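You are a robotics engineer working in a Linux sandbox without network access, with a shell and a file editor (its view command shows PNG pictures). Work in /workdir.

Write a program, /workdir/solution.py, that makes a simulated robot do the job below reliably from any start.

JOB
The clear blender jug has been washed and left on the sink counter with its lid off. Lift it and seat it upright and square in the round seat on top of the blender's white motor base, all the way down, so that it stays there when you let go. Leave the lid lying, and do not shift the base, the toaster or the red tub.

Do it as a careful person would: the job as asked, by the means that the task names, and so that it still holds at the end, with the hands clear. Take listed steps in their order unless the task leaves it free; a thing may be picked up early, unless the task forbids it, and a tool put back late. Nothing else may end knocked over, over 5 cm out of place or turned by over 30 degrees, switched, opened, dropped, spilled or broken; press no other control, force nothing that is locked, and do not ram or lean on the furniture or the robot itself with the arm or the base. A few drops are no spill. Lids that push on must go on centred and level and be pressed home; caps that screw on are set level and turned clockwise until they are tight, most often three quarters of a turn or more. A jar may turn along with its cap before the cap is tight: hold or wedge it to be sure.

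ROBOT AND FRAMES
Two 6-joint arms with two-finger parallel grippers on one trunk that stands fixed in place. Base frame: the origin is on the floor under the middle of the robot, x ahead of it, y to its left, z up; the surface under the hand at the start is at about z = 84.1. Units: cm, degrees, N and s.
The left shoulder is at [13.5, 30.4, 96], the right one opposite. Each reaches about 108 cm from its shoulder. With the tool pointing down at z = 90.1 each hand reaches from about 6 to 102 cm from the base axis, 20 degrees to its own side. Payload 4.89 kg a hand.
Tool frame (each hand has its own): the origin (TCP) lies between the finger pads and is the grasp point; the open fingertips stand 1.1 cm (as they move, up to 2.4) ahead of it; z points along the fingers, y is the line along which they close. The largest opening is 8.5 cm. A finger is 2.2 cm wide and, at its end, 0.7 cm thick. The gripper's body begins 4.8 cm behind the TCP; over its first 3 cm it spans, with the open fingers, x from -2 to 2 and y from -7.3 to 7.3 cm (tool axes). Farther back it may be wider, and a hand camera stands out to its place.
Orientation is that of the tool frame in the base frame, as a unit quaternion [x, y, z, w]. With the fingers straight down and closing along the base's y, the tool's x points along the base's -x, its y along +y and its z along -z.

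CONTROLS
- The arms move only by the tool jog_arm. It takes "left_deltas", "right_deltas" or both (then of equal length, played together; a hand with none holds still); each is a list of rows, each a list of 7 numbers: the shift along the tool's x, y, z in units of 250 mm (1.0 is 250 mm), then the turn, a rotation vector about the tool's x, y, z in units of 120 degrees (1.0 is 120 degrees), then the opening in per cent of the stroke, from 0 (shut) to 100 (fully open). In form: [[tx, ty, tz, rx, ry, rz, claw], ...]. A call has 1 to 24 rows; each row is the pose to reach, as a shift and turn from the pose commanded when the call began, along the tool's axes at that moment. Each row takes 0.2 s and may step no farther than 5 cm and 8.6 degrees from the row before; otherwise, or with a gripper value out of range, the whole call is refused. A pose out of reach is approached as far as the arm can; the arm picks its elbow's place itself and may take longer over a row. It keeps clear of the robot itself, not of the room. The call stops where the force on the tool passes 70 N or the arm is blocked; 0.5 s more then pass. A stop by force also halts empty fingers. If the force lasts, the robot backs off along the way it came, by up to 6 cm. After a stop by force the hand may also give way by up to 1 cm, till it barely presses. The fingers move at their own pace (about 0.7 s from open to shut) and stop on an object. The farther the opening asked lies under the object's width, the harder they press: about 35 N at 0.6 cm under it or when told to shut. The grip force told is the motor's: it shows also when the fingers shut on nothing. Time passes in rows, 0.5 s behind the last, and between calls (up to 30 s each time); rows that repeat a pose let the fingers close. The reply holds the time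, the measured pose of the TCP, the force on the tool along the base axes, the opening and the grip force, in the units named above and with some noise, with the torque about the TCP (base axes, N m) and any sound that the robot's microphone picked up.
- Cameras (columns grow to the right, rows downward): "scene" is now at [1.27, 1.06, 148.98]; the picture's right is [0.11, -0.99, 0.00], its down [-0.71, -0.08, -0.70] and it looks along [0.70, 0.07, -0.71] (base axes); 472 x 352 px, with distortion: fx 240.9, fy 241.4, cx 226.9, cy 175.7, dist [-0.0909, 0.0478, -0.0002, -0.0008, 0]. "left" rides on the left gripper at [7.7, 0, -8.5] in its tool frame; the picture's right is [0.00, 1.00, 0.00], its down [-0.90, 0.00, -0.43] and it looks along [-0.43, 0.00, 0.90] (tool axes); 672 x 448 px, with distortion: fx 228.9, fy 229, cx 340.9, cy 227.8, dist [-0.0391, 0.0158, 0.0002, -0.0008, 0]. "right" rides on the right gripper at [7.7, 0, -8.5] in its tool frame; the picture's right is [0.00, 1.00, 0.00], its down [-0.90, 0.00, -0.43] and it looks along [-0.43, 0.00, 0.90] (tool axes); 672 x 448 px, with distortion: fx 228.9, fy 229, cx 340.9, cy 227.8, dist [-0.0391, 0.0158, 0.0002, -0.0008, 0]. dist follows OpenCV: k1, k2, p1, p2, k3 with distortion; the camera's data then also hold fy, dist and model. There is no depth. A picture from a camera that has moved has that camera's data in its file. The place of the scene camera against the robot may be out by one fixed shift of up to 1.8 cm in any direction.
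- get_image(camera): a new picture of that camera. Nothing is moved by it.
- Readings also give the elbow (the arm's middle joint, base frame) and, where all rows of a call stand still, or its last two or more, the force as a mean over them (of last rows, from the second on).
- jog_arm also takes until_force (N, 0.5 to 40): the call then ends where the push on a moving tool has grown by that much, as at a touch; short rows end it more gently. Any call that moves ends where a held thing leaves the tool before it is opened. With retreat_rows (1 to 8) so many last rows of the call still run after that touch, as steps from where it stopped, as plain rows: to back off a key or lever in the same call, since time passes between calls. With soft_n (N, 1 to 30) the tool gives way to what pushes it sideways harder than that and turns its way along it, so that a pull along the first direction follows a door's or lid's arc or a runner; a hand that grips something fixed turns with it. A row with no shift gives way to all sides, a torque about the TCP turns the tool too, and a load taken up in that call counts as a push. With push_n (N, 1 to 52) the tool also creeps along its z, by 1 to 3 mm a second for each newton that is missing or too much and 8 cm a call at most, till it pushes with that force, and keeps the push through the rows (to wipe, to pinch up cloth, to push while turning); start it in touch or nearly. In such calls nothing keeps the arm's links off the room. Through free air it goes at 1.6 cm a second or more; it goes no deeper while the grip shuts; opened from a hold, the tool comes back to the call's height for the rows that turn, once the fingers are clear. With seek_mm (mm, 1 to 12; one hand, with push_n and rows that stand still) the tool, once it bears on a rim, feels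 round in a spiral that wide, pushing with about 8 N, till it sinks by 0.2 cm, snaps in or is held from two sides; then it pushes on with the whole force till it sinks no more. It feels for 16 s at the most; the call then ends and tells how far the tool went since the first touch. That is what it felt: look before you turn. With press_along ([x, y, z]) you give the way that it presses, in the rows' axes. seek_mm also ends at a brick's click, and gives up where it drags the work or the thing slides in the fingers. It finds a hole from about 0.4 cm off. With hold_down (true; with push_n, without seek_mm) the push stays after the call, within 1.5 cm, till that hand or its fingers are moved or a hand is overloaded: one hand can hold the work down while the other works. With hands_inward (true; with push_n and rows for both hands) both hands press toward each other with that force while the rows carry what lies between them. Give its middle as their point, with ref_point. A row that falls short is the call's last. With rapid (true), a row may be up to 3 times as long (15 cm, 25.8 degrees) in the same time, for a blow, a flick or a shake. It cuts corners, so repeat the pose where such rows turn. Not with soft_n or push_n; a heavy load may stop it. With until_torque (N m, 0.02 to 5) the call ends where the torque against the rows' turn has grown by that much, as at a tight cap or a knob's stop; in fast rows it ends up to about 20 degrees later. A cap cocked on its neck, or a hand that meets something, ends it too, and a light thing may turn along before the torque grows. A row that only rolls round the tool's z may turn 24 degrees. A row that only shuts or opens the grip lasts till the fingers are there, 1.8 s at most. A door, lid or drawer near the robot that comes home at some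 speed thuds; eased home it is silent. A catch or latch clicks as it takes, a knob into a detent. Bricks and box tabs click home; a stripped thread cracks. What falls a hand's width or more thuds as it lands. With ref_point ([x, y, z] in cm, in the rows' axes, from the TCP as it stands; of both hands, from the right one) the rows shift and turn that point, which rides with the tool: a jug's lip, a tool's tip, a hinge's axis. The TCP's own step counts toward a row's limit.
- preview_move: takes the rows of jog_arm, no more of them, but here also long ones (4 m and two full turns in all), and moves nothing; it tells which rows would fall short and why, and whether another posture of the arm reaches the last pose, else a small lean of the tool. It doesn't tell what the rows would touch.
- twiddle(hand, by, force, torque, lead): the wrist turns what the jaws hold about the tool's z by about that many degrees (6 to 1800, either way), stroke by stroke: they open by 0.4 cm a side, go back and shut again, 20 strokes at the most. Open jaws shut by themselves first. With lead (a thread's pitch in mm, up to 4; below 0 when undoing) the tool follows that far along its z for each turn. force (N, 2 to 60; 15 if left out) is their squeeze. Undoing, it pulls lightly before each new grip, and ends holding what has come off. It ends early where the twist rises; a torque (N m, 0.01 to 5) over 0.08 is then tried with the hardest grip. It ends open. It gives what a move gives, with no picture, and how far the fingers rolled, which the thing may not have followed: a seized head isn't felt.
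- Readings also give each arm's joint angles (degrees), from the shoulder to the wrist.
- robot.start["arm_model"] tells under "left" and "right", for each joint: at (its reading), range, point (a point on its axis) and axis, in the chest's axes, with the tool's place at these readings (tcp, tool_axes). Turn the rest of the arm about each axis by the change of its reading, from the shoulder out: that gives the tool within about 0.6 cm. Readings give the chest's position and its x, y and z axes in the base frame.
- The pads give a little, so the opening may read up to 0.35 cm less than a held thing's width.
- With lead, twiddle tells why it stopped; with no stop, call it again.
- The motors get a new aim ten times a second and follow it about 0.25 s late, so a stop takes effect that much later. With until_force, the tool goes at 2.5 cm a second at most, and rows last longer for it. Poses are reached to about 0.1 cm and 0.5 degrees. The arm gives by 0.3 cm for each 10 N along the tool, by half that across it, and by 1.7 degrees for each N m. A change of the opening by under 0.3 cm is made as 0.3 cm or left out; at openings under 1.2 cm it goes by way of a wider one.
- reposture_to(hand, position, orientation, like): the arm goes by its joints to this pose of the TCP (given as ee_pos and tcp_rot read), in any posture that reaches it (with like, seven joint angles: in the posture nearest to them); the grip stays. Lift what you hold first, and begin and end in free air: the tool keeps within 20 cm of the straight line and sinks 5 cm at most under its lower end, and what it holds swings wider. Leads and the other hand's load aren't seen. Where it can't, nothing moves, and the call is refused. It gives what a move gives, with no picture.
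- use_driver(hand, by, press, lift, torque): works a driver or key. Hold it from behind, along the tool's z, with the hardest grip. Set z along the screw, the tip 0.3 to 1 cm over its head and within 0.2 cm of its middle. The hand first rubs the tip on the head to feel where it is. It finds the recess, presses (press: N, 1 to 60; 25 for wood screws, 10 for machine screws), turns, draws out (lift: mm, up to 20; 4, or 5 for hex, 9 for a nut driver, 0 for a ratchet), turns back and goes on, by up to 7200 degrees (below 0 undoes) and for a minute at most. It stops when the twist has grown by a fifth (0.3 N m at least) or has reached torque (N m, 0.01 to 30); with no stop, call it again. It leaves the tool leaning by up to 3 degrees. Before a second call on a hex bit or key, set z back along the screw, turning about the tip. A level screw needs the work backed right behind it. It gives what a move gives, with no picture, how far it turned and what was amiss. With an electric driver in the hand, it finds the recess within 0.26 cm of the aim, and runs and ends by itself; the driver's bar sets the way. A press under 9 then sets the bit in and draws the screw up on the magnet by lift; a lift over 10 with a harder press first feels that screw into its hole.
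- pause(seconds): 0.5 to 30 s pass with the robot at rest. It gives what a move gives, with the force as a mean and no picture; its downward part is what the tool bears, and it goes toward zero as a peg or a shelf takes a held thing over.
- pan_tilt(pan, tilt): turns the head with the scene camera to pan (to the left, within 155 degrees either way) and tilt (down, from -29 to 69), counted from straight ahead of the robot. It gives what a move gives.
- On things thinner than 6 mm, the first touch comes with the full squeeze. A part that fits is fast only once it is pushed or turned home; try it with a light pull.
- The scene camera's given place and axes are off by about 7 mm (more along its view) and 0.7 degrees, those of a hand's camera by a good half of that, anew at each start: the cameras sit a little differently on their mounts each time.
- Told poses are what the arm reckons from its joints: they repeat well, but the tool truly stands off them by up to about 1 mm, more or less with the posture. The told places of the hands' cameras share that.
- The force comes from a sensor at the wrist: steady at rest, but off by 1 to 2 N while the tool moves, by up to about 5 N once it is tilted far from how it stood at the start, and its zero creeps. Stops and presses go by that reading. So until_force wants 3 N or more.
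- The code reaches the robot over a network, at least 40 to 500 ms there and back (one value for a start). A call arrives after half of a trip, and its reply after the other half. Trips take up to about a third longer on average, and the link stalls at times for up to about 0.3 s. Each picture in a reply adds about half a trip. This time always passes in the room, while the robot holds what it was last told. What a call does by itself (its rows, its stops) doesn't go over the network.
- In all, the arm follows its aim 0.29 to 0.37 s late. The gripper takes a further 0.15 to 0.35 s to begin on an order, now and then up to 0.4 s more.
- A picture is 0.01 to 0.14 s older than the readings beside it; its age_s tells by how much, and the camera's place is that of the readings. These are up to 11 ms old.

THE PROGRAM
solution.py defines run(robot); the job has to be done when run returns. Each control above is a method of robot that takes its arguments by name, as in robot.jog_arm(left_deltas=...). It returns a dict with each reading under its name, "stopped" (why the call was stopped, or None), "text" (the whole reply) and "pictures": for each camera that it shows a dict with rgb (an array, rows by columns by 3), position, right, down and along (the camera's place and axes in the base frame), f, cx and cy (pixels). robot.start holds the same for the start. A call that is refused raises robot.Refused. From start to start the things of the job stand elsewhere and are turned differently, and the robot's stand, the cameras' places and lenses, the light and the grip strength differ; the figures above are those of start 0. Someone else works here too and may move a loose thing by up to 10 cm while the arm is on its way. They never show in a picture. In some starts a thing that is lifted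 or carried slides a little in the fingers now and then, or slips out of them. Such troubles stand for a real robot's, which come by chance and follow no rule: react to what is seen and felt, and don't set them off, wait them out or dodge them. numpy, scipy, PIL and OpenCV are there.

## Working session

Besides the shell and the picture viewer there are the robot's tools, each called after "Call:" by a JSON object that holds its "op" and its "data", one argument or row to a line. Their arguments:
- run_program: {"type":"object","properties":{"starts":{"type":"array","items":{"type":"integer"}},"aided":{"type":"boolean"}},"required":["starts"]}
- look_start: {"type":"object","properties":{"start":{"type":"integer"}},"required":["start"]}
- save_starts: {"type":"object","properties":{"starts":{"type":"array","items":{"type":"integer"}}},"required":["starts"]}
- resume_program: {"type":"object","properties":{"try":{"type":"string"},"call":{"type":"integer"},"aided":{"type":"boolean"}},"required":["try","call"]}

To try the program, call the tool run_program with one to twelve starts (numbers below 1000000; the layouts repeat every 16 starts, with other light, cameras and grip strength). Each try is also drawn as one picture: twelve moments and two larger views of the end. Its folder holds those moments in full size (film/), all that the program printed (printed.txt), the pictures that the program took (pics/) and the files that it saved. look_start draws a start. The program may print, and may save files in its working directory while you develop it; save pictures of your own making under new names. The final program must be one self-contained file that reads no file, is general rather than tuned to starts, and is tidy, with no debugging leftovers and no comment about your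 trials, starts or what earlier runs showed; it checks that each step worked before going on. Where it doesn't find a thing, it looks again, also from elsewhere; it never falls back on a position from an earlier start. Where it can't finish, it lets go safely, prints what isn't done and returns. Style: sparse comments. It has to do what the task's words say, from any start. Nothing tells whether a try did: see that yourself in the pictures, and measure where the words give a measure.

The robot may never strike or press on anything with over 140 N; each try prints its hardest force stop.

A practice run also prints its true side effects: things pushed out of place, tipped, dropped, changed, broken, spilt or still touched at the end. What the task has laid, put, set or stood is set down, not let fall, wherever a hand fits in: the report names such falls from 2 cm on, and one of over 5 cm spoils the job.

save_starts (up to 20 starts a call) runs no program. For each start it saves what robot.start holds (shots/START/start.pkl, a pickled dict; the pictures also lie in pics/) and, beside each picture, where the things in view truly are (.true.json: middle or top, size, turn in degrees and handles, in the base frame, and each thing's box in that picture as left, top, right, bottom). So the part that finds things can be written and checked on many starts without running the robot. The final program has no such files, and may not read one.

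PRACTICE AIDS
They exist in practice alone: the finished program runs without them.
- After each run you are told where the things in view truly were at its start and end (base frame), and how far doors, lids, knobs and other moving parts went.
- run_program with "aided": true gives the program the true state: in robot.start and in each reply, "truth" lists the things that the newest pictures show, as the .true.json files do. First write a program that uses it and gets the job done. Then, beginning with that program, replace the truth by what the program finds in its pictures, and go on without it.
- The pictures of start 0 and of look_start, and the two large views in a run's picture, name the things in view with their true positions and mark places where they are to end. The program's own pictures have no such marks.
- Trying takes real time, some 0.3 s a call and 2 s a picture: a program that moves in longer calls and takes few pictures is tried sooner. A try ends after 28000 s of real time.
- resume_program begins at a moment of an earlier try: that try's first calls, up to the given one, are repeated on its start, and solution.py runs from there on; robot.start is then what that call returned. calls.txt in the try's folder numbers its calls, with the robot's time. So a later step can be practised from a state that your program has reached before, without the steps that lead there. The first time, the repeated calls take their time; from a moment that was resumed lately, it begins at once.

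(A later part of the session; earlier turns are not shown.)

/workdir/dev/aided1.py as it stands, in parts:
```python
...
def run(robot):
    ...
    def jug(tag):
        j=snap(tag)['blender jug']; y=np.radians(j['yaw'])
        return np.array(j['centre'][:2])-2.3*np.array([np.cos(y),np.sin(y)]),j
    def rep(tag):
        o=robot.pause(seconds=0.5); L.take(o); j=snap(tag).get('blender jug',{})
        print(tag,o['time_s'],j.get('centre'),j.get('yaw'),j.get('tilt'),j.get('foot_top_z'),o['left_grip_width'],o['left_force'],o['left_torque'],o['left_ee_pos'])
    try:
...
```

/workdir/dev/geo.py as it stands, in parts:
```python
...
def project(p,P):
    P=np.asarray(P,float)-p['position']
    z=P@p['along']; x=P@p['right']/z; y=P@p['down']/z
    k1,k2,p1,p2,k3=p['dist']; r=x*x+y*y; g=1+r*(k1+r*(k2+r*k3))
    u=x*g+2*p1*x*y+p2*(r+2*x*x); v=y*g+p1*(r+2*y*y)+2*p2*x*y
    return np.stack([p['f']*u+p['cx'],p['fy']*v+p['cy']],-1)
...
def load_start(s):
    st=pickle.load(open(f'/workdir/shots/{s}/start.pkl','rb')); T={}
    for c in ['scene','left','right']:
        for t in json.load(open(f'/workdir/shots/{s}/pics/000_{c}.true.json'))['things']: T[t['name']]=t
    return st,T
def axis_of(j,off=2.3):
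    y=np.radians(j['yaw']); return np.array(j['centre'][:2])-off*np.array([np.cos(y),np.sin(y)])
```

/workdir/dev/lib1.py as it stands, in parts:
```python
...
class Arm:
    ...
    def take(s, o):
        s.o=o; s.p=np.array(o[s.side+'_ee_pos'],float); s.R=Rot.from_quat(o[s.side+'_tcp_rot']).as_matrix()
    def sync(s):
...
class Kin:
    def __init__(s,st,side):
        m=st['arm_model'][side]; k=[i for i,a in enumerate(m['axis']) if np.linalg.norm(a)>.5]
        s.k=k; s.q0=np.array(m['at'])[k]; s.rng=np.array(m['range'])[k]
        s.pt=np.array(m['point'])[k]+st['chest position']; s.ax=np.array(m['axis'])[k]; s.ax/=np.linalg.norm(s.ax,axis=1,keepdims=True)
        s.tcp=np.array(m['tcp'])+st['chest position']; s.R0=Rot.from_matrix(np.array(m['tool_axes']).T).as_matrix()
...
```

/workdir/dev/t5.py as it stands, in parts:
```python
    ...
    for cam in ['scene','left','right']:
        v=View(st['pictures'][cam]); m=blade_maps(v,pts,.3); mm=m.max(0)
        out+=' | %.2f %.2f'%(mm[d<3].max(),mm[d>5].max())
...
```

View /workdir/dev/m.png

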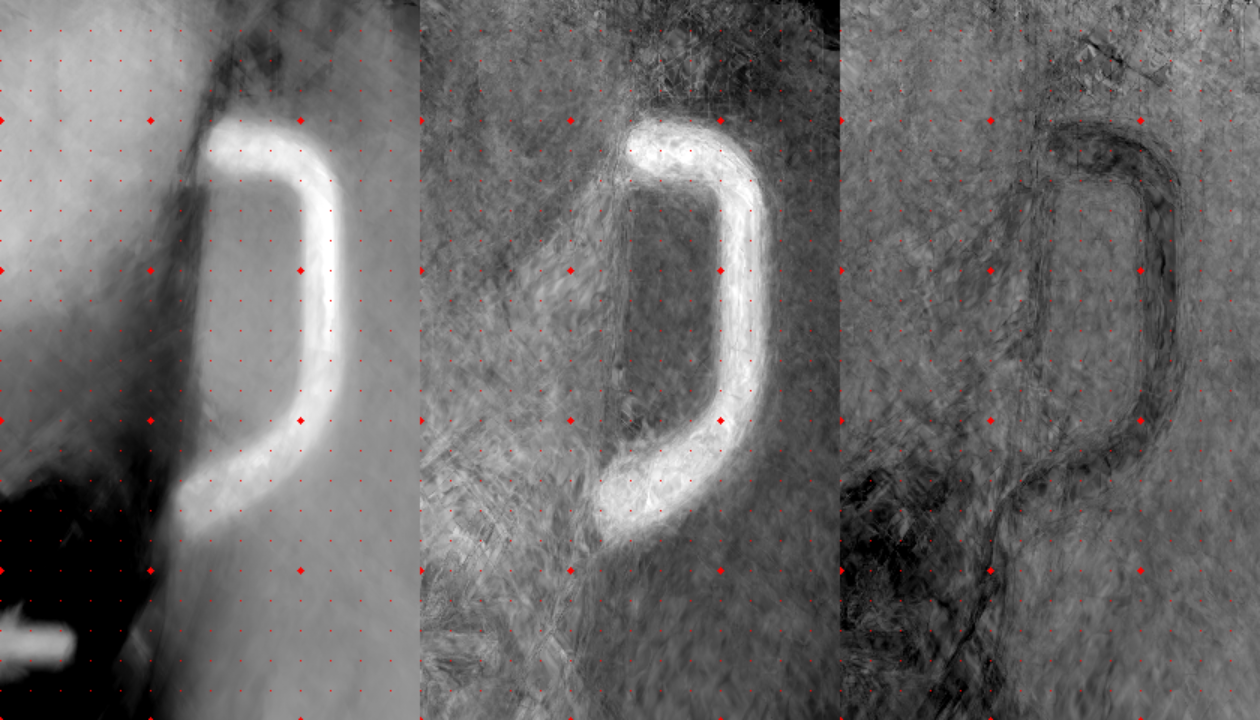

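```bash
cd /workdir; sed -i 's/off=2.3/off=2.15/' dev/geo.py; cat > dev/main.py <<'E'
"""Seat the clear blender jug on its motor base: the left hand pinches the rim, guided by its camera."""
import cv2
import numpy as np
from scipy.spatial.transform import Rotation

UP = np.array([0., 0., 1.])
COUNTER = 84.1
SEAT_TOP, SEAT_DEPTH, SEAT_RADIUS = COUNTER + 15.0, 1.5, 4.62
JUG_HEIGHT, RIM_RADIUS, TAPER, JUG_WEIGHT = 21.5, 6.85, 4.6, 7.2
# The blades and the collar's top edge lie at the same height above the foot.
COLLAR_HEIGHT, COLLAR_RADIUS = 2.5, 4.49
HANDLE = np.array([(6.9, 7.6), (8, 8.3), (9.6, 9.4), (10.5, 11), (10.7, 13), (10.7, 15), (10.6, 17),
                   (9.9, 18.4), (8.7, 19), (7.7, 19.1)])
# Flats of the wall, in degrees from the handle, that leave the handle clear of the back wall once seated.
FLATS = (-126, -90, -54, 54, 90)
PINCH_DEPTH, LEAN, SEATING_SIDE = 2.6, 20.0, 165.0
CARRY_HEIGHT = SEAT_TOP + 5.0


class Trouble(Exception):
    pass


class JugLost(Exception):
    pass


def heading(degrees):
    a = np.radians(degrees)
    return np.stack([np.cos(a), np.sin(a), np.zeros_like(a)], -1)


def turn(axis, degrees):
    return Rotation.from_rotvec(np.radians(degrees) * np.asarray(axis, float)).as_matrix()


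def wrap(degrees, period=360):
    return (degrees + period / 2) % period - period / 2


def unit(v):
    return v / (np.linalg.norm(v, axis=-1, keepdims=True) + 1e-9)


def apart(a, b):
    return float(np.linalg.norm((a - b)[:2]))


def tilt_of(frame):
    return float(np.degrees(np.arccos(np.clip(frame[2, 2], -1, 1))))


def pinch_pose(foot, side, frame=np.eye(3)):
    """Tool pose astride the rim; the lean adds reach and lets the camera look into the jug."""
    axes = turn(UP, side) @ turn([0, 1, 0], TAPER) @ turn([1, 0, 0], -LEAN) @ np.array([[0, -1, 0], [-1, 0, 0], [0, 0, -1.]])
    point = (JUG_HEIGHT - PINCH_DEPTH) * UP + (RIM_RADIUS - PINCH_DEPTH * np.tan(np.radians(TAPER))) * heading(side)
    return foot + frame @ point, frame @ axes


# ---------------------------------------------------------------- seeing

class View:
    def __init__(self, picture, offset=0.0):
        self.picture = picture
        self.eye = np.array(picture['position'], float) + offset
        self.axes = np.array([picture['right'], picture['down'], picture['along']], float)
        self.colour = cv2.GaussianBlur(np.log(np.asarray(picture['rgb'], np.float32) + 12), (0, 0), 0.6)
        self.grey = self.colour.mean(2)

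    def pixel_size(self, point):
        return np.linalg.norm(point - self.eye) / self.picture['f']

    def project(self, points):
        p = self.picture
        c = (points - self.eye) @ self.axes.T
        x, y = (c[..., k] / np.maximum(c[..., 2], 1e-3) for k in (0, 1))
        k1, k2, p1, p2, k3 = p.get('dist', np.zeros(5))
        r = np.minimum(x * x + y * y, 4.0)
        gain = 1 + r * (k1 + r * (k2 + r * k3))
        u = x * gain + 2 * p1 * x * y + p2 * (r + 2 * x * x)
        v = y * gain + p1 * (r + 2 * y * y) + 2 * p2 * x * y
        return np.stack([p['f'] * u + p['cx'], p.get('fy', p['f']) * v + p['cy']], -1)

    def sample(self, points, image=None):
        image = self.grey if image is None else image
        uv = np.clip(self.project(points), -9, 9999).astype(np.float32)
        values = cv2.remap(image, uv.reshape(-1, uv.shape[-2], 2), None, cv2.INTER_LINEAR,
                           borderMode=cv2.BORDER_CONSTANT, borderValue=(np.nan,) * 4)
        return values.reshape(uv.shape[:-1] + image.shape[2:])

    def steps(self, point, across, deep):
        return np.array([[across, 0, 0], [0, across, 0], deep * unit(point - self.eye)])


def grid(centre, half, step):
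    x, y = np.meshgrid(*(np.arange(-h, h + 1e-6, step) for h in np.broadcast_to(half, 2)))
    return centre + np.stack([x, y, np.zeros_like(x)], -1)


def peaks(score, count, gap):
    score, found = np.nan_to_num(score, nan=-9.0), []
    for _ in range(count):
        i, j = np.unravel_index(score.argmax(), score.shape)
        found.append((float(score[i, j]), (i, j)))
        score[max(0, i - gap):i + gap + 1, max(0, j - gap):j + gap + 1] = -9
    return found


def climb(score, start, steps, rounds=5):
    best, steps = np.array(start, float), np.array(steps, float)
    moves = np.stack(np.meshgrid(*[np.arange(-2., 3)] * len(steps)), -1).reshape(-1, len(steps))
    for _ in range(rounds):
        trials = best + moves @ steps
        values = score(trials)
        best, steps = trials[values.argmax()], steps / 2
    return best, float(values.max())


def soft(value, scale):
    return np.nan_to_num(value / np.sqrt(scale * scale + value * value))


def blade_maps(view, points, step, yaws):
    """Correlation of the picture, seen from above, with a pale cross at each of the turns."""
    top = view.sample(points)
    hidden = np.isnan(top)
    top = np.float32(np.where(hidden, 0, top - view.grey.mean()))
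    n = int(3.6 / step)
    y, x = np.mgrid[-n:n + 1, -n:n + 1] * step
    disc = np.float32(np.hypot(x, y) < 3.5)
    disc /= disc.sum()
    spread = np.sqrt(np.maximum(cv2.filter2D(top * top, -1, disc) - cv2.filter2D(top, -1, disc) ** 2, 0) + 0.02 ** 2)
    maps = []
    for yaw in np.radians(yaws):
        a, b = np.abs(x * np.cos(yaw) + y * np.sin(yaw)), np.abs(y * np.cos(yaw) - x * np.sin(yaw))
        cross = np.clip((0.7 - np.minimum(a, b)) / 0.6, 0, 1) * np.clip((2.75 - np.maximum(a, b)) / 0.6, 0, 1)
        cross -= (cross * disc).sum()
        maps.append(cv2.filter2D(top, -1, np.float32(cross * disc / np.sqrt((cross * cross * disc).sum()))) / spread)
    return np.maximum(maps, 0) * (cv2.dilate(np.uint8(hidden), np.uint8(disc > 0)) == 0)


def collar_score(view, centres, frame, count=72):
    out = heading(np.arange(count) * 360 / count) @ frame.T
    gap = 1.7 * view.pixel_size(centres[0])
    a, b, c = (view.sample(centres[:, None] + (COLLAR_RADIUS + k * gap) * out) for k in (-1, 0, 1))
    return soft(b - (a + c) / 2 - 0.25 * np.abs(a - c), 0.1).mean(1)


def blade_score(view, centres, frame):
    arms = heading(np.repeat([0., 90, 180, 270], 5)) @ frame.T
    along = arms * np.tile(np.linspace(0.8, 2.2, 5), 4)[:, None]
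    across = np.cross(frame[:, 2], arms)
    a, b, c, d = (view.sample(centres[:, None] + along + k * across) for k in (-0.62, -0.16, 0.16, 0.62))
    return (soft(b - a, 0.15) + soft(c - d, 0.15)).mean(1) / 2


def foot_score(view, centres, frame, count=72):
    return 0.7 * collar_score(view, centres, frame, count) + 0.3 * blade_score(view, centres, frame)


def handle_score(view, centre, yaw):
    line = centre + HANDLE[:, :1] * heading(yaw) + (HANDLE[:, 1:] - COLLAR_HEIGHT) * UP
    across = unit(np.cross(np.gradient(line, axis=0), line - view.eye))
    a, b, c = (view.sample(line + k * across, view.colour) for k in (-1.3, 0, 1.3))
    green = np.minimum(*((b - side) @ [-1, 1, 0] for side in (a, c)))
    pale = np.minimum(*((b - side).mean(1) for side in (a, c)))
    return float(np.mean(soft(green, 0.04) + 0.5 * soft(pale, 0.1)))


def jug_candidates(views):
    points = grid(np.array([48, 15, COUNTER + COLLAR_HEIGHT]), (33, 60), 0.3)
    total = 0
    for view in views:
        slack = np.ones((int(view.pixel_size(points[200, 110]) * 20) * 2 + 1,) * 2, np.uint8)
        total = total + np.array([cv2.dilate(np.float32(m * m), slack) for m in blade_maps(view, points, 0.3, np.arange(0, 90, 7.5))])
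    return [(score, points[at]) for score, at in peaks(cv2.GaussianBlur(total.max(0), (0, 0), 2), 3, 30)]


def standing_jug(view, near, half):
    """Centre of the collar and turn of the blades (to a quarter turn) of an upright jug, or None."""
    points, yaws = grid(near, half, 0.25), np.arange(0, 90, 7.5)
    maps = blade_maps(view, points, 0.25, yaws)
    fits = []
    for _, at in peaks(maps.max(0), 3, 12):
        centre, yaw = points[at], yaws[maps[(slice(None), *at)].argmax()]
        centre, _ = climb(lambda c: foot_score(view, c, turn(UP, yaw)), centre, view.steps(centre, 0.15, 0.6))
        trials = yaw + np.arange(-14, 14.1, 1)
        fit = np.array([blade_score(view, centre[None], turn(UP, y))[0] for y in trials])
        weight = np.maximum(fit - fit.max() + 0.15, 0)
        yaw = float(trials @ weight / weight.sum())
        fits.append((min(collar_score(view, centre[None], np.eye(3))[0], fit.max() - 0.2), centre, yaw))
    score, centre, yaw = max(fits, key=lambda f: f[0])
    return (centre, yaw) if score > 0.3 else None


def seat_map(view, points):
    """How much each place looks like a grey ring round a pale floor, on top of a white body."""
    to_eye = view.eye - points
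    slant = to_eye / to_eye[..., 2:] * [1, 1, 0]
    near = unit(slant)
    side = np.cross(UP, near)
    image = np.dstack([view.grey, cv2.GaussianBlur(view.colour[..., 2] - view.colour[..., 0], (0, 0), 0.8)])
    middle = points + slant * SEAT_DEPTH / 2
    ring = np.array([view.sample(points + 4.8 * (near * x + side * y), image) for x, y, _ in heading(np.arange(0, 360, 30))])
    floor = np.array([view.sample(middle + d, image) for d in (0, 1.5 * near, -1.5 * near, 2 * side, -2 * side)])
    body = np.array([view.sample(points + 6.8 * near + k * side - h * UP) for k in (-2, 2) for h in (5, 8)])
    grey = ring[..., 0].mean(0)
    noise = 0.05 + ring[..., 0].std(0) + 2 * floor[..., 0].std(0)
    pale = soft((floor[..., 0].mean(0) - grey) / noise, 1.5)
    white = soft((body.mean(0) - body.std(0) - grey) / noise, 0.7)
    tint = soft((ring[..., 1].mean(0) - floor[..., 1].mean(0) + 0.03) / (0.04 + ring[..., 1].std(0)), 0.7)
    return np.maximum(pale, 0) * np.maximum(white, 0) * np.maximum(tint, 0)


def seat_candidates(views, centre=(75, 30), half=(35, 55)):
    points = grid(np.array([centre[0], centre[1], SEAT_TOP]), half, 0.6)
    total = 0
    for view in views:
        slack = np.ones((int(view.pixel_size(points.mean((0, 1))) * 10) * 2 + 1,) * 2, np.uint8)
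        total = total + cv2.dilate(np.float32(seat_map(view, points)), slack)
    return [(score, points[at]) for score, at in peaks(cv2.GaussianBlur(total, (0, 0), 1.2), 3, 12)]


def lip_score(view, centres):
    out = heading(np.arange(0, 360, 5.))
    gap = view.pixel_size(centres[0])
    inner, outer = (view.sample(centres[:, None] + (SEAT_RADIUS + k * gap) * out) for k in (-1, 1))
    return soft(outer - inner, 0.12).mean(1)


def seat_from_above(view, near):
    """Centre of the seat's inner lip, which has a shadow all along its inside, or None."""
    points = grid(near, 3.0, 0.12).reshape(-1, 3)
    centre = points[lip_score(view, points).argmax()]
    centre, score = climb(lambda c: lip_score(view, c), centre, view.steps(centre, 0.08, 0.5))
    return centre if score > 0.3 else None


# ---------------------------------------------------------------- moving

class Arm:
    def __init__(self, robot, side):
        self.robot, self.side, self.claw = robot, side, 100
        self.camera_offset = np.zeros(3)
        self.position, self.axes = np.zeros(3), np.eye(3)
        self.read(robot.start)

    def read(self, reply):
        self.stopped = reply.get('stopped')
        self.force = np.array(reply[self.side + '_force'], float)
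        self.width = reply[self.side + '_grip_width']
        self.position = np.array(reply[self.side + '_ee_pos'], float)
        self.axes = Rotation.from_quat(reply[self.side + '_tcp_rot']).as_matrix()

    def play(self, shift, spin, shares, **options):
        rows = [[*map(float, shift * s / 25), *map(float, spin * s / 120), self.claw] for s in shares]
        self.read(self.robot.jog_arm(**{self.side + '_deltas': rows}, **options))

    def offsets(self, position, axes):
        spin = np.zeros(3) if axes is None else np.degrees(Rotation.from_matrix(self.axes.T @ axes).as_rotvec())
        return self.axes.T @ (position - self.position), spin

    def move(self, position, axes=None, step=4.5):
        """Smooth straight move; False if it was stopped or fell short."""
        shift, spin = self.offsets(position, axes)
        count = max(2, int(np.ceil(np.pi / 2 * max(np.linalg.norm(shift) / step, np.linalg.norm(spin) / 8))))
        if count > 24:
            halfway = self.axes @ Rotation.from_rotvec(np.radians(spin) / 2).as_matrix()
            return self.move((position + self.position) / 2, halfway, step) and self.move(position, axes, step)
        self.play(shift, spin, (1 - np.cos(np.pi * np.arange(1, count + 1) / count)) / 2)
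        return not self.stopped and np.linalg.norm(self.position - position) < 1.0

    def feel(self, position, axes=None, force=4.0, step=0.5):
        """Slow straight move that ends at a touch; True if there was one."""
        shift, spin = self.offsets(position, axes)
        count = int(np.clip(np.ceil(max(np.linalg.norm(shift) / step, np.linalg.norm(spin) / 3)), 1, 24))
        self.play(shift, spin, np.arange(1, count + 1) / count, until_force=force)
        return bool(self.stopped)

    def grip(self, claw):
        self.claw = claw
        self.play(np.zeros(3), np.zeros(3), [0, 0, 0])

    def rest(self, seconds=0.5):
        self.read(self.robot.pause(seconds=seconds))

    def look(self):
        picture = self.robot.get_image(camera=self.side)['pictures'][self.side]
        return View(picture, self.axes @ self.camera_offset)


class Hold:
    """Where the jug sits in the hand, in the tool's axes."""

    def __init__(self, flat):
        point, axes = pinch_pose(np.zeros(3), flat)
        self.flat = flat
        self.planned_frame = self.frame = axes.T
        self.planned_centre = self.centre = axes.T @ (COLLAR_HEIGHT * UP - point)
        self.slide = 0.0

    def update(self, centre):
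        axis = self.planned_frame[:, 2]
        drop = -self.planned_centre @ axis
        aside = self.planned_centre + drop * axis
        self.slide = float(np.sqrt(centre @ centre - aside @ aside) - drop)
        unturned = unit(self.planned_centre - self.slide * axis)
        self.frame = Rotation.from_rotvec(np.cross(unturned, unit(centre))).as_matrix() @ self.planned_frame
        self.centre = centre

    @property
    def swing(self):
        return tilt_of(self.planned_frame.T @ self.frame)

    def foot(self, arm):
        return arm.position + arm.axes @ (self.centre - COLLAR_HEIGHT * self.frame[:, 2])

    def tool_pose(self, foot, side):
        axes = turn(UP, side - self.flat) @ self.frame.T
        return foot + COLLAR_HEIGHT * UP - axes @ self.centre, axes

    def measure(self, arm):
        view, frame = arm.look(), arm.axes @ self.frame
        start = arm.position + arm.axes @ self.centre
        fits = []
        for slide in np.arange(-0.6 - self.slide, 5.0 - self.slide, 0.7):
            points = grid(start - slide * frame[:, 2], 2.4, 0.13).reshape(-1, 3)
            scores = foot_score(view, points, frame, 36)
            fits.append((scores.max(), points[scores.argmax()]))
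        fits = [climb(lambda c: foot_score(view, c, frame), c, view.steps(c, 0.06, 0.3), 4)
                for _, c in sorted(fits, key=lambda f: -f[0])[:3]]
        centre, score = max(fits, key=lambda f: f[1])
        if score > 0.25:
            self.update(arm.axes.T @ (centre - arm.position))
        return score > 0.25


# ---------------------------------------------------------------- the job

class Job:
    def __init__(self, robot):
        self.robot = robot
        self.arm, self.other = Arm(robot, 'left'), Arm(robot, 'right')
        self.shoulder = np.add(robot.start['chest position'], robot.start['arm_model']['left']['point'][0])
        self.views = [View(p) for p in robot.start['pictures'].values()]
        self.hold, self.seat, self.pick_place = None, None, None
        self.calibrated = False
        self.empty_force = 0.0

    def go(self, position, axes=None, step=4.5):
        if not self.arm.move(position, axes, step):
            if self.hold and not self.holding():
                raise JugLost
            raise Trouble('the arm did not get through: %s' % (self.arm.stopped or 'out of reach'))

    def holding(self):
        return self.arm.width > 0.15

    def rise(self, height):
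        if self.arm.position[2] < height - 0.5:
            self.go(np.append(self.arm.position[:2], height))

    def free_side(self, place):
        """Side of the rim that suits the arm: close by, the others swing its elbow toward the wall."""
        return float(np.interp(apart(place, self.shoulder), [42, 52], [250, 200]))

    def look_down_at(self, place, side, height):
        self.go(*pinch_pose(np.array([place[0], place[1], height]), side))
        return self.arm.look()

    def surveys(self):
        """The pictures in hand, then new ones from other places."""
        if self.views:
            yield self.views
        for place in ([48, 25], [58, 35], [42, 8], [45, -10]):
            self.arm.claw = 0
            self.rise(COUNTER + 38)
            self.views = [self.look_down_at(place, 230, COUNTER + 22)]
            self.views += [self.other.look(), View(self.robot.get_image(camera='scene')['pictures']['scene'])]
            yield self.views

    def find_seat(self):
        self.arm.claw = 0
        for views in self.surveys():
            for score, place in seat_candidates(views):
                if score < 0.15:
                    continue
                self.rise(COUNTER + 38)
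                view = self.look_down_at(place + [-24, -8, 0], SEATING_SIDE + 40, CARRY_HEIGHT)
                score, place = seat_candidates([view], place, 12)[0]
                if score < 0.15:
                    continue
                self.go(*pinch_pose(place + [-12, -2, 3], SEATING_SIDE))
                view = self.look_down_at(place, SEATING_SIDE, SEAT_TOP + 0.5)
                centre = seat_from_above(view, place)
                seen_with = self.arm.axes
                self.look_down_at(place + [-24, -8, 0], SEATING_SIDE + 40, CARRY_HEIGHT)
                if centre is not None:
                    self.seat_sight = view.eye, centre, seen_with
                    return
        raise Trouble("the blender's seat was not found")

    def place_seat(self):
        eye, centre, axes = self.seat_sight
        ray = centre - eye
        eye = eye + axes @ self.arm.camera_offset
        self.seat = eye + ray * (SEAT_TOP - eye[2]) / ray[2]

    def circle_jug(self, place):
        """Look at the jug from three sides: this finds the handle, and how the camera sits on its mount."""
        side = self.free_side(place)
        for _ in range(3):
            sights = []
            for swing in (-50, 0, 50):
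                view = self.look_down_at(place, side + swing, COUNTER + 13)
                found = standing_jug(view, np.append(place[:2], COUNTER + COLLAR_HEIGHT), 16)
                if found is None:
                    continue
                place = found[0]
                sights.append((view, self.arm.axes, *found))
            if len(sights) < 2:
                return None
            rows = np.vstack([np.hstack([np.eye(3)[:, :2], -axes]) for _, axes, _, _ in sights])
            seen = np.concatenate([centre - (COUNTER + COLLAR_HEIGHT) * UP for _, _, centre, _ in sights])
            weight = np.tile([1, 1, 0.3], len(sights))
            fit = np.linalg.lstsq(rows * weight[:, None], seen * weight, rcond=None)[0]
            if np.abs((rows @ fit - seen) * weight).max() > 0.25 or np.linalg.norm(fit[2:]) > 2.0 or len(sights) < 3:
                continue
            self.arm.camera_offset = self.arm.camera_offset + fit[2:]
            yaws = sights[-1][3] + np.arange(4) * 90.
            scores = [sum(handle_score(view, centre, yaw) for view, _, centre, _ in sights) for yaw in yaws]
            return np.append(fit[:2], COUNTER), yaws[np.argmax(scores)]
        return None

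    def find_jug(self):
        self.arm.claw = 0
        for views in self.surveys():
            for score, place in jug_candidates(views)[:2]:
                self.rise(COUNTER + 32)
                found = self.circle_jug(place)
                if found:
                    self.views = []
                    return found
        raise Trouble('no upright jug was found on the counter')

    def still_there(self, foot, yaw):
        found = standing_jug(self.arm.look(), foot + COLLAR_HEIGHT * UP, 6)
        if found is None or apart(found[0], foot) > 1.5 or abs(wrap(found[1] - yaw, 90)) > 15:
            return None
        return np.append(found[0][:2], foot[2]), yaw + wrap(found[1] - yaw, 90)

    def pinch(self, foot, yaw):
        arm, wanted = self.arm, self.free_side(foot)
        flat = min(FLATS, key=lambda f: abs(wrap(yaw + f - wanted)))
        arm.claw = 45
        point, axes = pinch_pose(foot, yaw + flat)
        self.go(np.append(point[:2], max(arm.position[2], point[2] + 8)), axes)
        self.go(point + 7 * UP, axes)
        found = self.still_there(foot, yaw)
        if found is None:
            return False
        foot, yaw = found
        point, axes = pinch_pose(foot, yaw + flat)
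        self.go(point + 6.5 * UP, axes)
        touched = arm.feel(point, axes)
        found = None if touched else self.still_there(foot, yaw)
        if found and apart(found[0], foot) < 0.5:
            arm.rest()
            self.empty_force = arm.force[2]
            arm.grip(0)
            if 0.15 < arm.width < 0.6:
                self.hold, self.pick_place = Hold(flat), (foot, wanted + wrap(yaw + flat - wanted))
                return True
        self.let_go()
        return False

    def let_go(self):
        self.hold = None
        self.arm.grip(max(30, self.arm.claw))
        self.go(self.arm.position + 7 * UP, step=2.5)

    def check_hold(self):
        if not self.holding():
            raise JugLost
        return self.hold.measure(self.arm) or self.hold.measure(self.arm)

    def carry(self, foot, side, step=4.0):
        self.go(*self.hold.tool_pose(foot, side), step)
        return self.check_hold()

    def bear_down(self):
        """Hand the jug's weight over to what it stands on."""
        for _ in range(6):
            self.arm.rest()
            if self.arm.force[2] - self.empty_force > -1.0:
                return
            self.go(self.arm.position - 0.2 * UP)

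    def set_down(self):
        foot, side = self.pick_place
        height = self.hold.foot(self.arm)[2]
        if apart(self.hold.foot(self.arm), foot) > 3:
            self.carry(np.append(foot[:2], height), side)
        if height > COUNTER + 5:
            self.carry(foot + 4 * UP, side)
        self.arm.feel(*self.hold.tool_pose(foot - 2 * UP, side))
        self.bear_down()
        self.let_go()

    def lift(self):
        foot, side = self.pick_place
        for height in (COUNTER + 3, CARRY_HEIGHT):
            seen = self.carry(np.append(foot[:2], height), side, 1.5 if height < CARRY_HEIGHT else 3.5)
            if not seen or self.hold.slide > 1.3 or self.hold.swing > 5:
                self.set_down()
                return False
        return True

    def insert(self):
        arm, hold, seat = self.arm, self.hold, self.seat
        floor = seat - SEAT_DEPTH * UP
        self.carry(np.append(seat[:2] + [-25, -2], CARRY_HEIGHT), SEATING_SIDE + 35)
        self.carry(seat + 3.8 * UP, SEATING_SIDE)
        self.carry(seat + 1.0 * UP, SEATING_SIDE, 1.5)
        nudges = [np.zeros(3)] + [r * heading(a + 100 * r) for r in (0.25, 0.5) for a in np.arange(0, 360, 15 / r)]
        for nudge in nudges:
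            self.go(*hold.tool_pose(seat + nudge + 0.6 * UP, SEATING_SIDE))
            arm.feel(*hold.tool_pose(floor + nudge - 0.8 * UP, SEATING_SIDE), step=0.3)
            self.check_hold()
            if hold.foot(arm)[2] < floor[2] + 0.6:
                self.bear_down()
                self.let_go()
                return
        raise Trouble('the jug does not go into the seat')

    def seated(self):
        wanted = self.seat + (COLLAR_HEIGHT - SEAT_DEPTH) * UP
        found = standing_jug(self.arm.look(), wanted, 6)
        return found is not None and apart(found[0], wanted) < 0.45 and abs(found[0][2] - wanted[2]) < 0.7

    def do(self):
        self.other.move(np.array([36, -35, COUNTER + 40]))
        self.find_seat()
        for _ in range(8):
            foot, yaw = self.find_jug()
            self.place_seat()
            try:
                if not (self.pinch(foot, yaw) and self.lift()):
                    continue
                self.insert()
            except JugLost:
                self.let_go()
                continue
            good = self.seated()
            self.go(self.arm.position + [-22, -8, 2])
            if good:
                return
            raise Trouble('the jug does not stand square in the seat')
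        raise Trouble('the jug could not be picked up')


def run(robot):
    job = Job(robot)
    try:
        job.do()
        print('The jug is seated on the base.')
    except (Trouble, robot.Refused) as trouble:
        print('Not done:', trouble)
E
cat > dev/t6.py <<'E'
import sys,time,pickle; sys.path.insert(0,'dev')
import geo
from main import *
np.set_printoptions(precision=2,suppress=True,linewidth=200)
t=time.time();R=[]
for s in range(0,56):
    st,T=geo.load_start(s); j=T['blender jug']; c=geo.axis_of(j); seat=np.array(T['blender seat']['top'])
    V=[View(p) for p in st['pictures'].values()]
    a=[(round(k,2),round(apart(p,np.r_[c,0]),1)) for k,p in jug_candidates(V)]
    b=[(round(k,2),round(apart(p,seat),1)) for k,p in seat_candidates(V)]
    R.append((a[0][0],a[0][1],a[1][0],b[0][0],b[0][1],b[1][0]))
    if a[0][1]>2.5 or b[0][1]>2.5 or b[0][0]<1.5*b[1][0]: print(s,a,b)
print(np.percentile(R,[0,10,50,90,100],axis=0),(time.time()-t)/56)
for r in ['005_start0','005_start1','005_start2','005_start3']:
    S=pickle.load(open(f'runs/{r}/shots.pkl','rb'))
    for s in S:
        tag,p,T=s[:3]; v=View(p)
        if tag in('mid','mid2','seat'):
            c=np.array(T['blender seat']['top'])+[0,0,1.5]
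            k,q=seat_candidates([v],c,12)[0]; print(r,tag,round(k,2),q-c,end=' ')
            if tag=='seat': q=seat_from_above(v,c); print(q-c,lip_score(v,q[None]),end='')
            print()
        if tag in('pre14','at','away') and T['blender jug']['tilt']<2:
            j=T['blender jug']; c=np.r_[geo.axis_of(j),j['centre'][2]-8.25]; f=standing_jug(v,c,16)
            print(r,tag,f[0]-c,round(wrap(f[1]-j['yaw'],90),1),np.array([handle_score(v,f[0],j['yaw']+k*90.) for k in range(4)]))
E
time python3 dev/t6.py
```

```text
1 [(0.75, 21.8), (0.73, 43.0), (0.69, 55.4)] [(0.9, 1.7), (0.63, 67.0), (0.59, 53.4)]
3 [(1.77, 0.4), (0.8, 47.6), (0.71, 53.7)] [(0.97, 0.1), (0.65, 60.4), (0.59, 76.2)]
5 [(1.67, 0.5), (0.76, 38.2), (0.7, 17.3)] [(0.89, 1.0), (0.83, 55.0), (0.53, 72.2)]
8 [(1.45, 0.3), (0.8, 42.8), (0.75, 64.0)] [(0.74, 2.3), (0.5, 77.5), (0.5, 58.9)]
11 [(1.11, 0.2), (0.88, 35.9), (0.74, 37.2)] [(0.77, 1.7), (0.65, 57.9), (0.47, 44.5)]
12 [(1.3, 0.4), (0.78, 42.5), (0.7, 51.6)] [(1.0, 2.7), (0.67, 31.3), (0.49, 67.4)]
18 [(1.52, 0.6), (0.79, 37.3), (0.72, 62.8)] [(0.49, 35.2), (0.47, 66.0), (0.47, 43.9)]
22 [(1.63, 0.6), (0.75, 25.9), (0.66, 10.4)] [(0.77, 1.3), (0.6, 74.5), (0.41, 52.2)]
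25 [(1.32, 0.2), (0.9, 37.5), (0.81, 16.3)] [(0.68, 1.7), (0.66, 62.9), (0.58, 51.8)]
30 [(1.82, 0.7), (0.79, 42.9), (0.73, 41.7)] [(0.88, 65.5), (0.7, 54.2), (0.59, 73.7)]
33 [(1.07, 0.3), (0.75, 20.9), (0.71, 16.0)] [(0.92, 1.7), (0.71, 62.7), (0.63, 39.6)]
34 [(1.88, 0.4), (0.75, 36.1), (0.74, 41.5)] [(0.7, 54.2), (0.49, 2.7), (0.48, 72.3)]
35 [(1.69, 0.5), (0.64, 47.6), (0.6, 46.0)] [(0.91, 0.7), (0.67, 55.4), (0.48, 67.7)]
37 [(1.5, 0.4), (1.02, 38.5), (0.76, 36.8)] [(0.59, 55.5), (0.57, 2.4), (0.43, 30.3)]
42 [(1.53, 0.1), (0.87, 32.0), (0.75, 45.2)] [(0.8, 2.7), (0.54, 34.4), (0.48, 55.8)]
46 [(1.87, 0.5), (0.64, 43.6), (0.6, 35.4)] [(0.85, 1.0), (0.61, 75.8), (0.56, 58.3)]
49 [(1.12, 0.4), (0.74, 48.7), (0.66, 43.6)] [(0.9, 1.7), (0.71, 65.3), (0.63, 40.8)]
50 [(1.65, 0.1), (0.7, 36.8), (0.69, 38.0)] [(0.94, 2.4), (0.86, 58.3), (0.6, 67.7)]
52 [(1.26, 0.7), (0.71, 51.1), (0.7, 44.2)] [(0.97, 2.7), (0.54, 68.1), (0.49, 58.4)]
55 [(1.8, 0.1), (0.69, 39.2), (0.68, 45.0)] [(0.86, 1.7), (0.72, 60.2), (0.48, 54.6)]
[[ 0.75  0.1   0.64  0.49  0.1   0.4 ]
 [ 1.19  0.2   0.69  0.77  0.4   0.49]
 [ 1.66  0.4   0.78  0.99  1.3   0.58]
 [ 1.9   0.7   0.88  1.08  2.7   0.7 ]
 [ 2.01 21.8   1.08  1.22 65.5   0.86]] 0.25110021233558655
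005_start0 mid 0.5 [-1.2  0.6  0. ] 
005_start0 mid2 0.69 [ 0.  -0.6  0. ] 
005_start0 seat 0.54 [ 0.6 -0.   0. ] [ 0.21 -0.22 -0.42] [0.78]
005_start0 pre14 [ 0.3   0.   -0.37] -0.2 [ 0.56 -0.2  -0.22 -0.21]
005_start0 at [ 0.39 -0.1  -0.46] -0.3 [ 0.23 -0.77 -0.33 -0.14]
005_start1 mid 0.31 [-3.   1.2  0. ] 
005_start1 mid2 0.69 [-0.6  0.6  0. ] 
005_start1 seat 0.48 [0.  0.6 0. ] [-0.56  0.58  0.42] [0.73]
005_start1 pre14 [-0.59  0.22 -0.15] -0.0 [ 0.32 -0.06 -0.23 -0.17]
005_start1 at [-0.4   0.31 -0.11] 0.8 [ 0.08 -0.64 -0.02 -0.14]
005_start1 away [-0.3   0.53 -0.47] 0.7 [ 0.82 -0.19 -0.26 -0.59]
005_start2 mid 0.58 [-1.2 -0.   0. ] 
005_start2 mid2 0.64 [-0.6 -0.6  0. ] 
005_start2 seat 0.61 [ 0.  -0.6  0. ] [ 0.01 -0.17  0.33] [0.72]
005_start2 pre14 [ 0.07 -0.23  0.48] -0.6 [ 1.   -0.35 -0.3  -0.69]
005_start2 at [ 0.22 -0.24  0.25] -0.1 [ 1.17 -0.55 -0.37 -0.3 ]
005_start2 away [ 0.13 -0.33  0.04] 0.7 [ 0.72  0.01 -0.03 -0.33]
005_start3 mid 0.49 [-1.2  0.6  0. ] 
005_start3 mid2 0.65 [ 0. -0.  0.] 
005_start3 seat 0.56 [ 0. -0.  0.] [-0.04 -0.05  0.87] [0.74]
005_start3 pre14 [ 0.12 -0.27  0.59] -0.9 [ 0.92 -0.22 -0.65 -0.26]
005_start3 at [ 0.14 -0.24  0.61] 0.8 [ 1.19 -0.4  -0.26 -0.21]
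005_start3 away [ 0.14 -0.2   0.36] -0.2 [ 0.71 -0.06 -0.16 -0.33]
real	0m16.454s
user	0m15.288s
sys	0m0.557s
```

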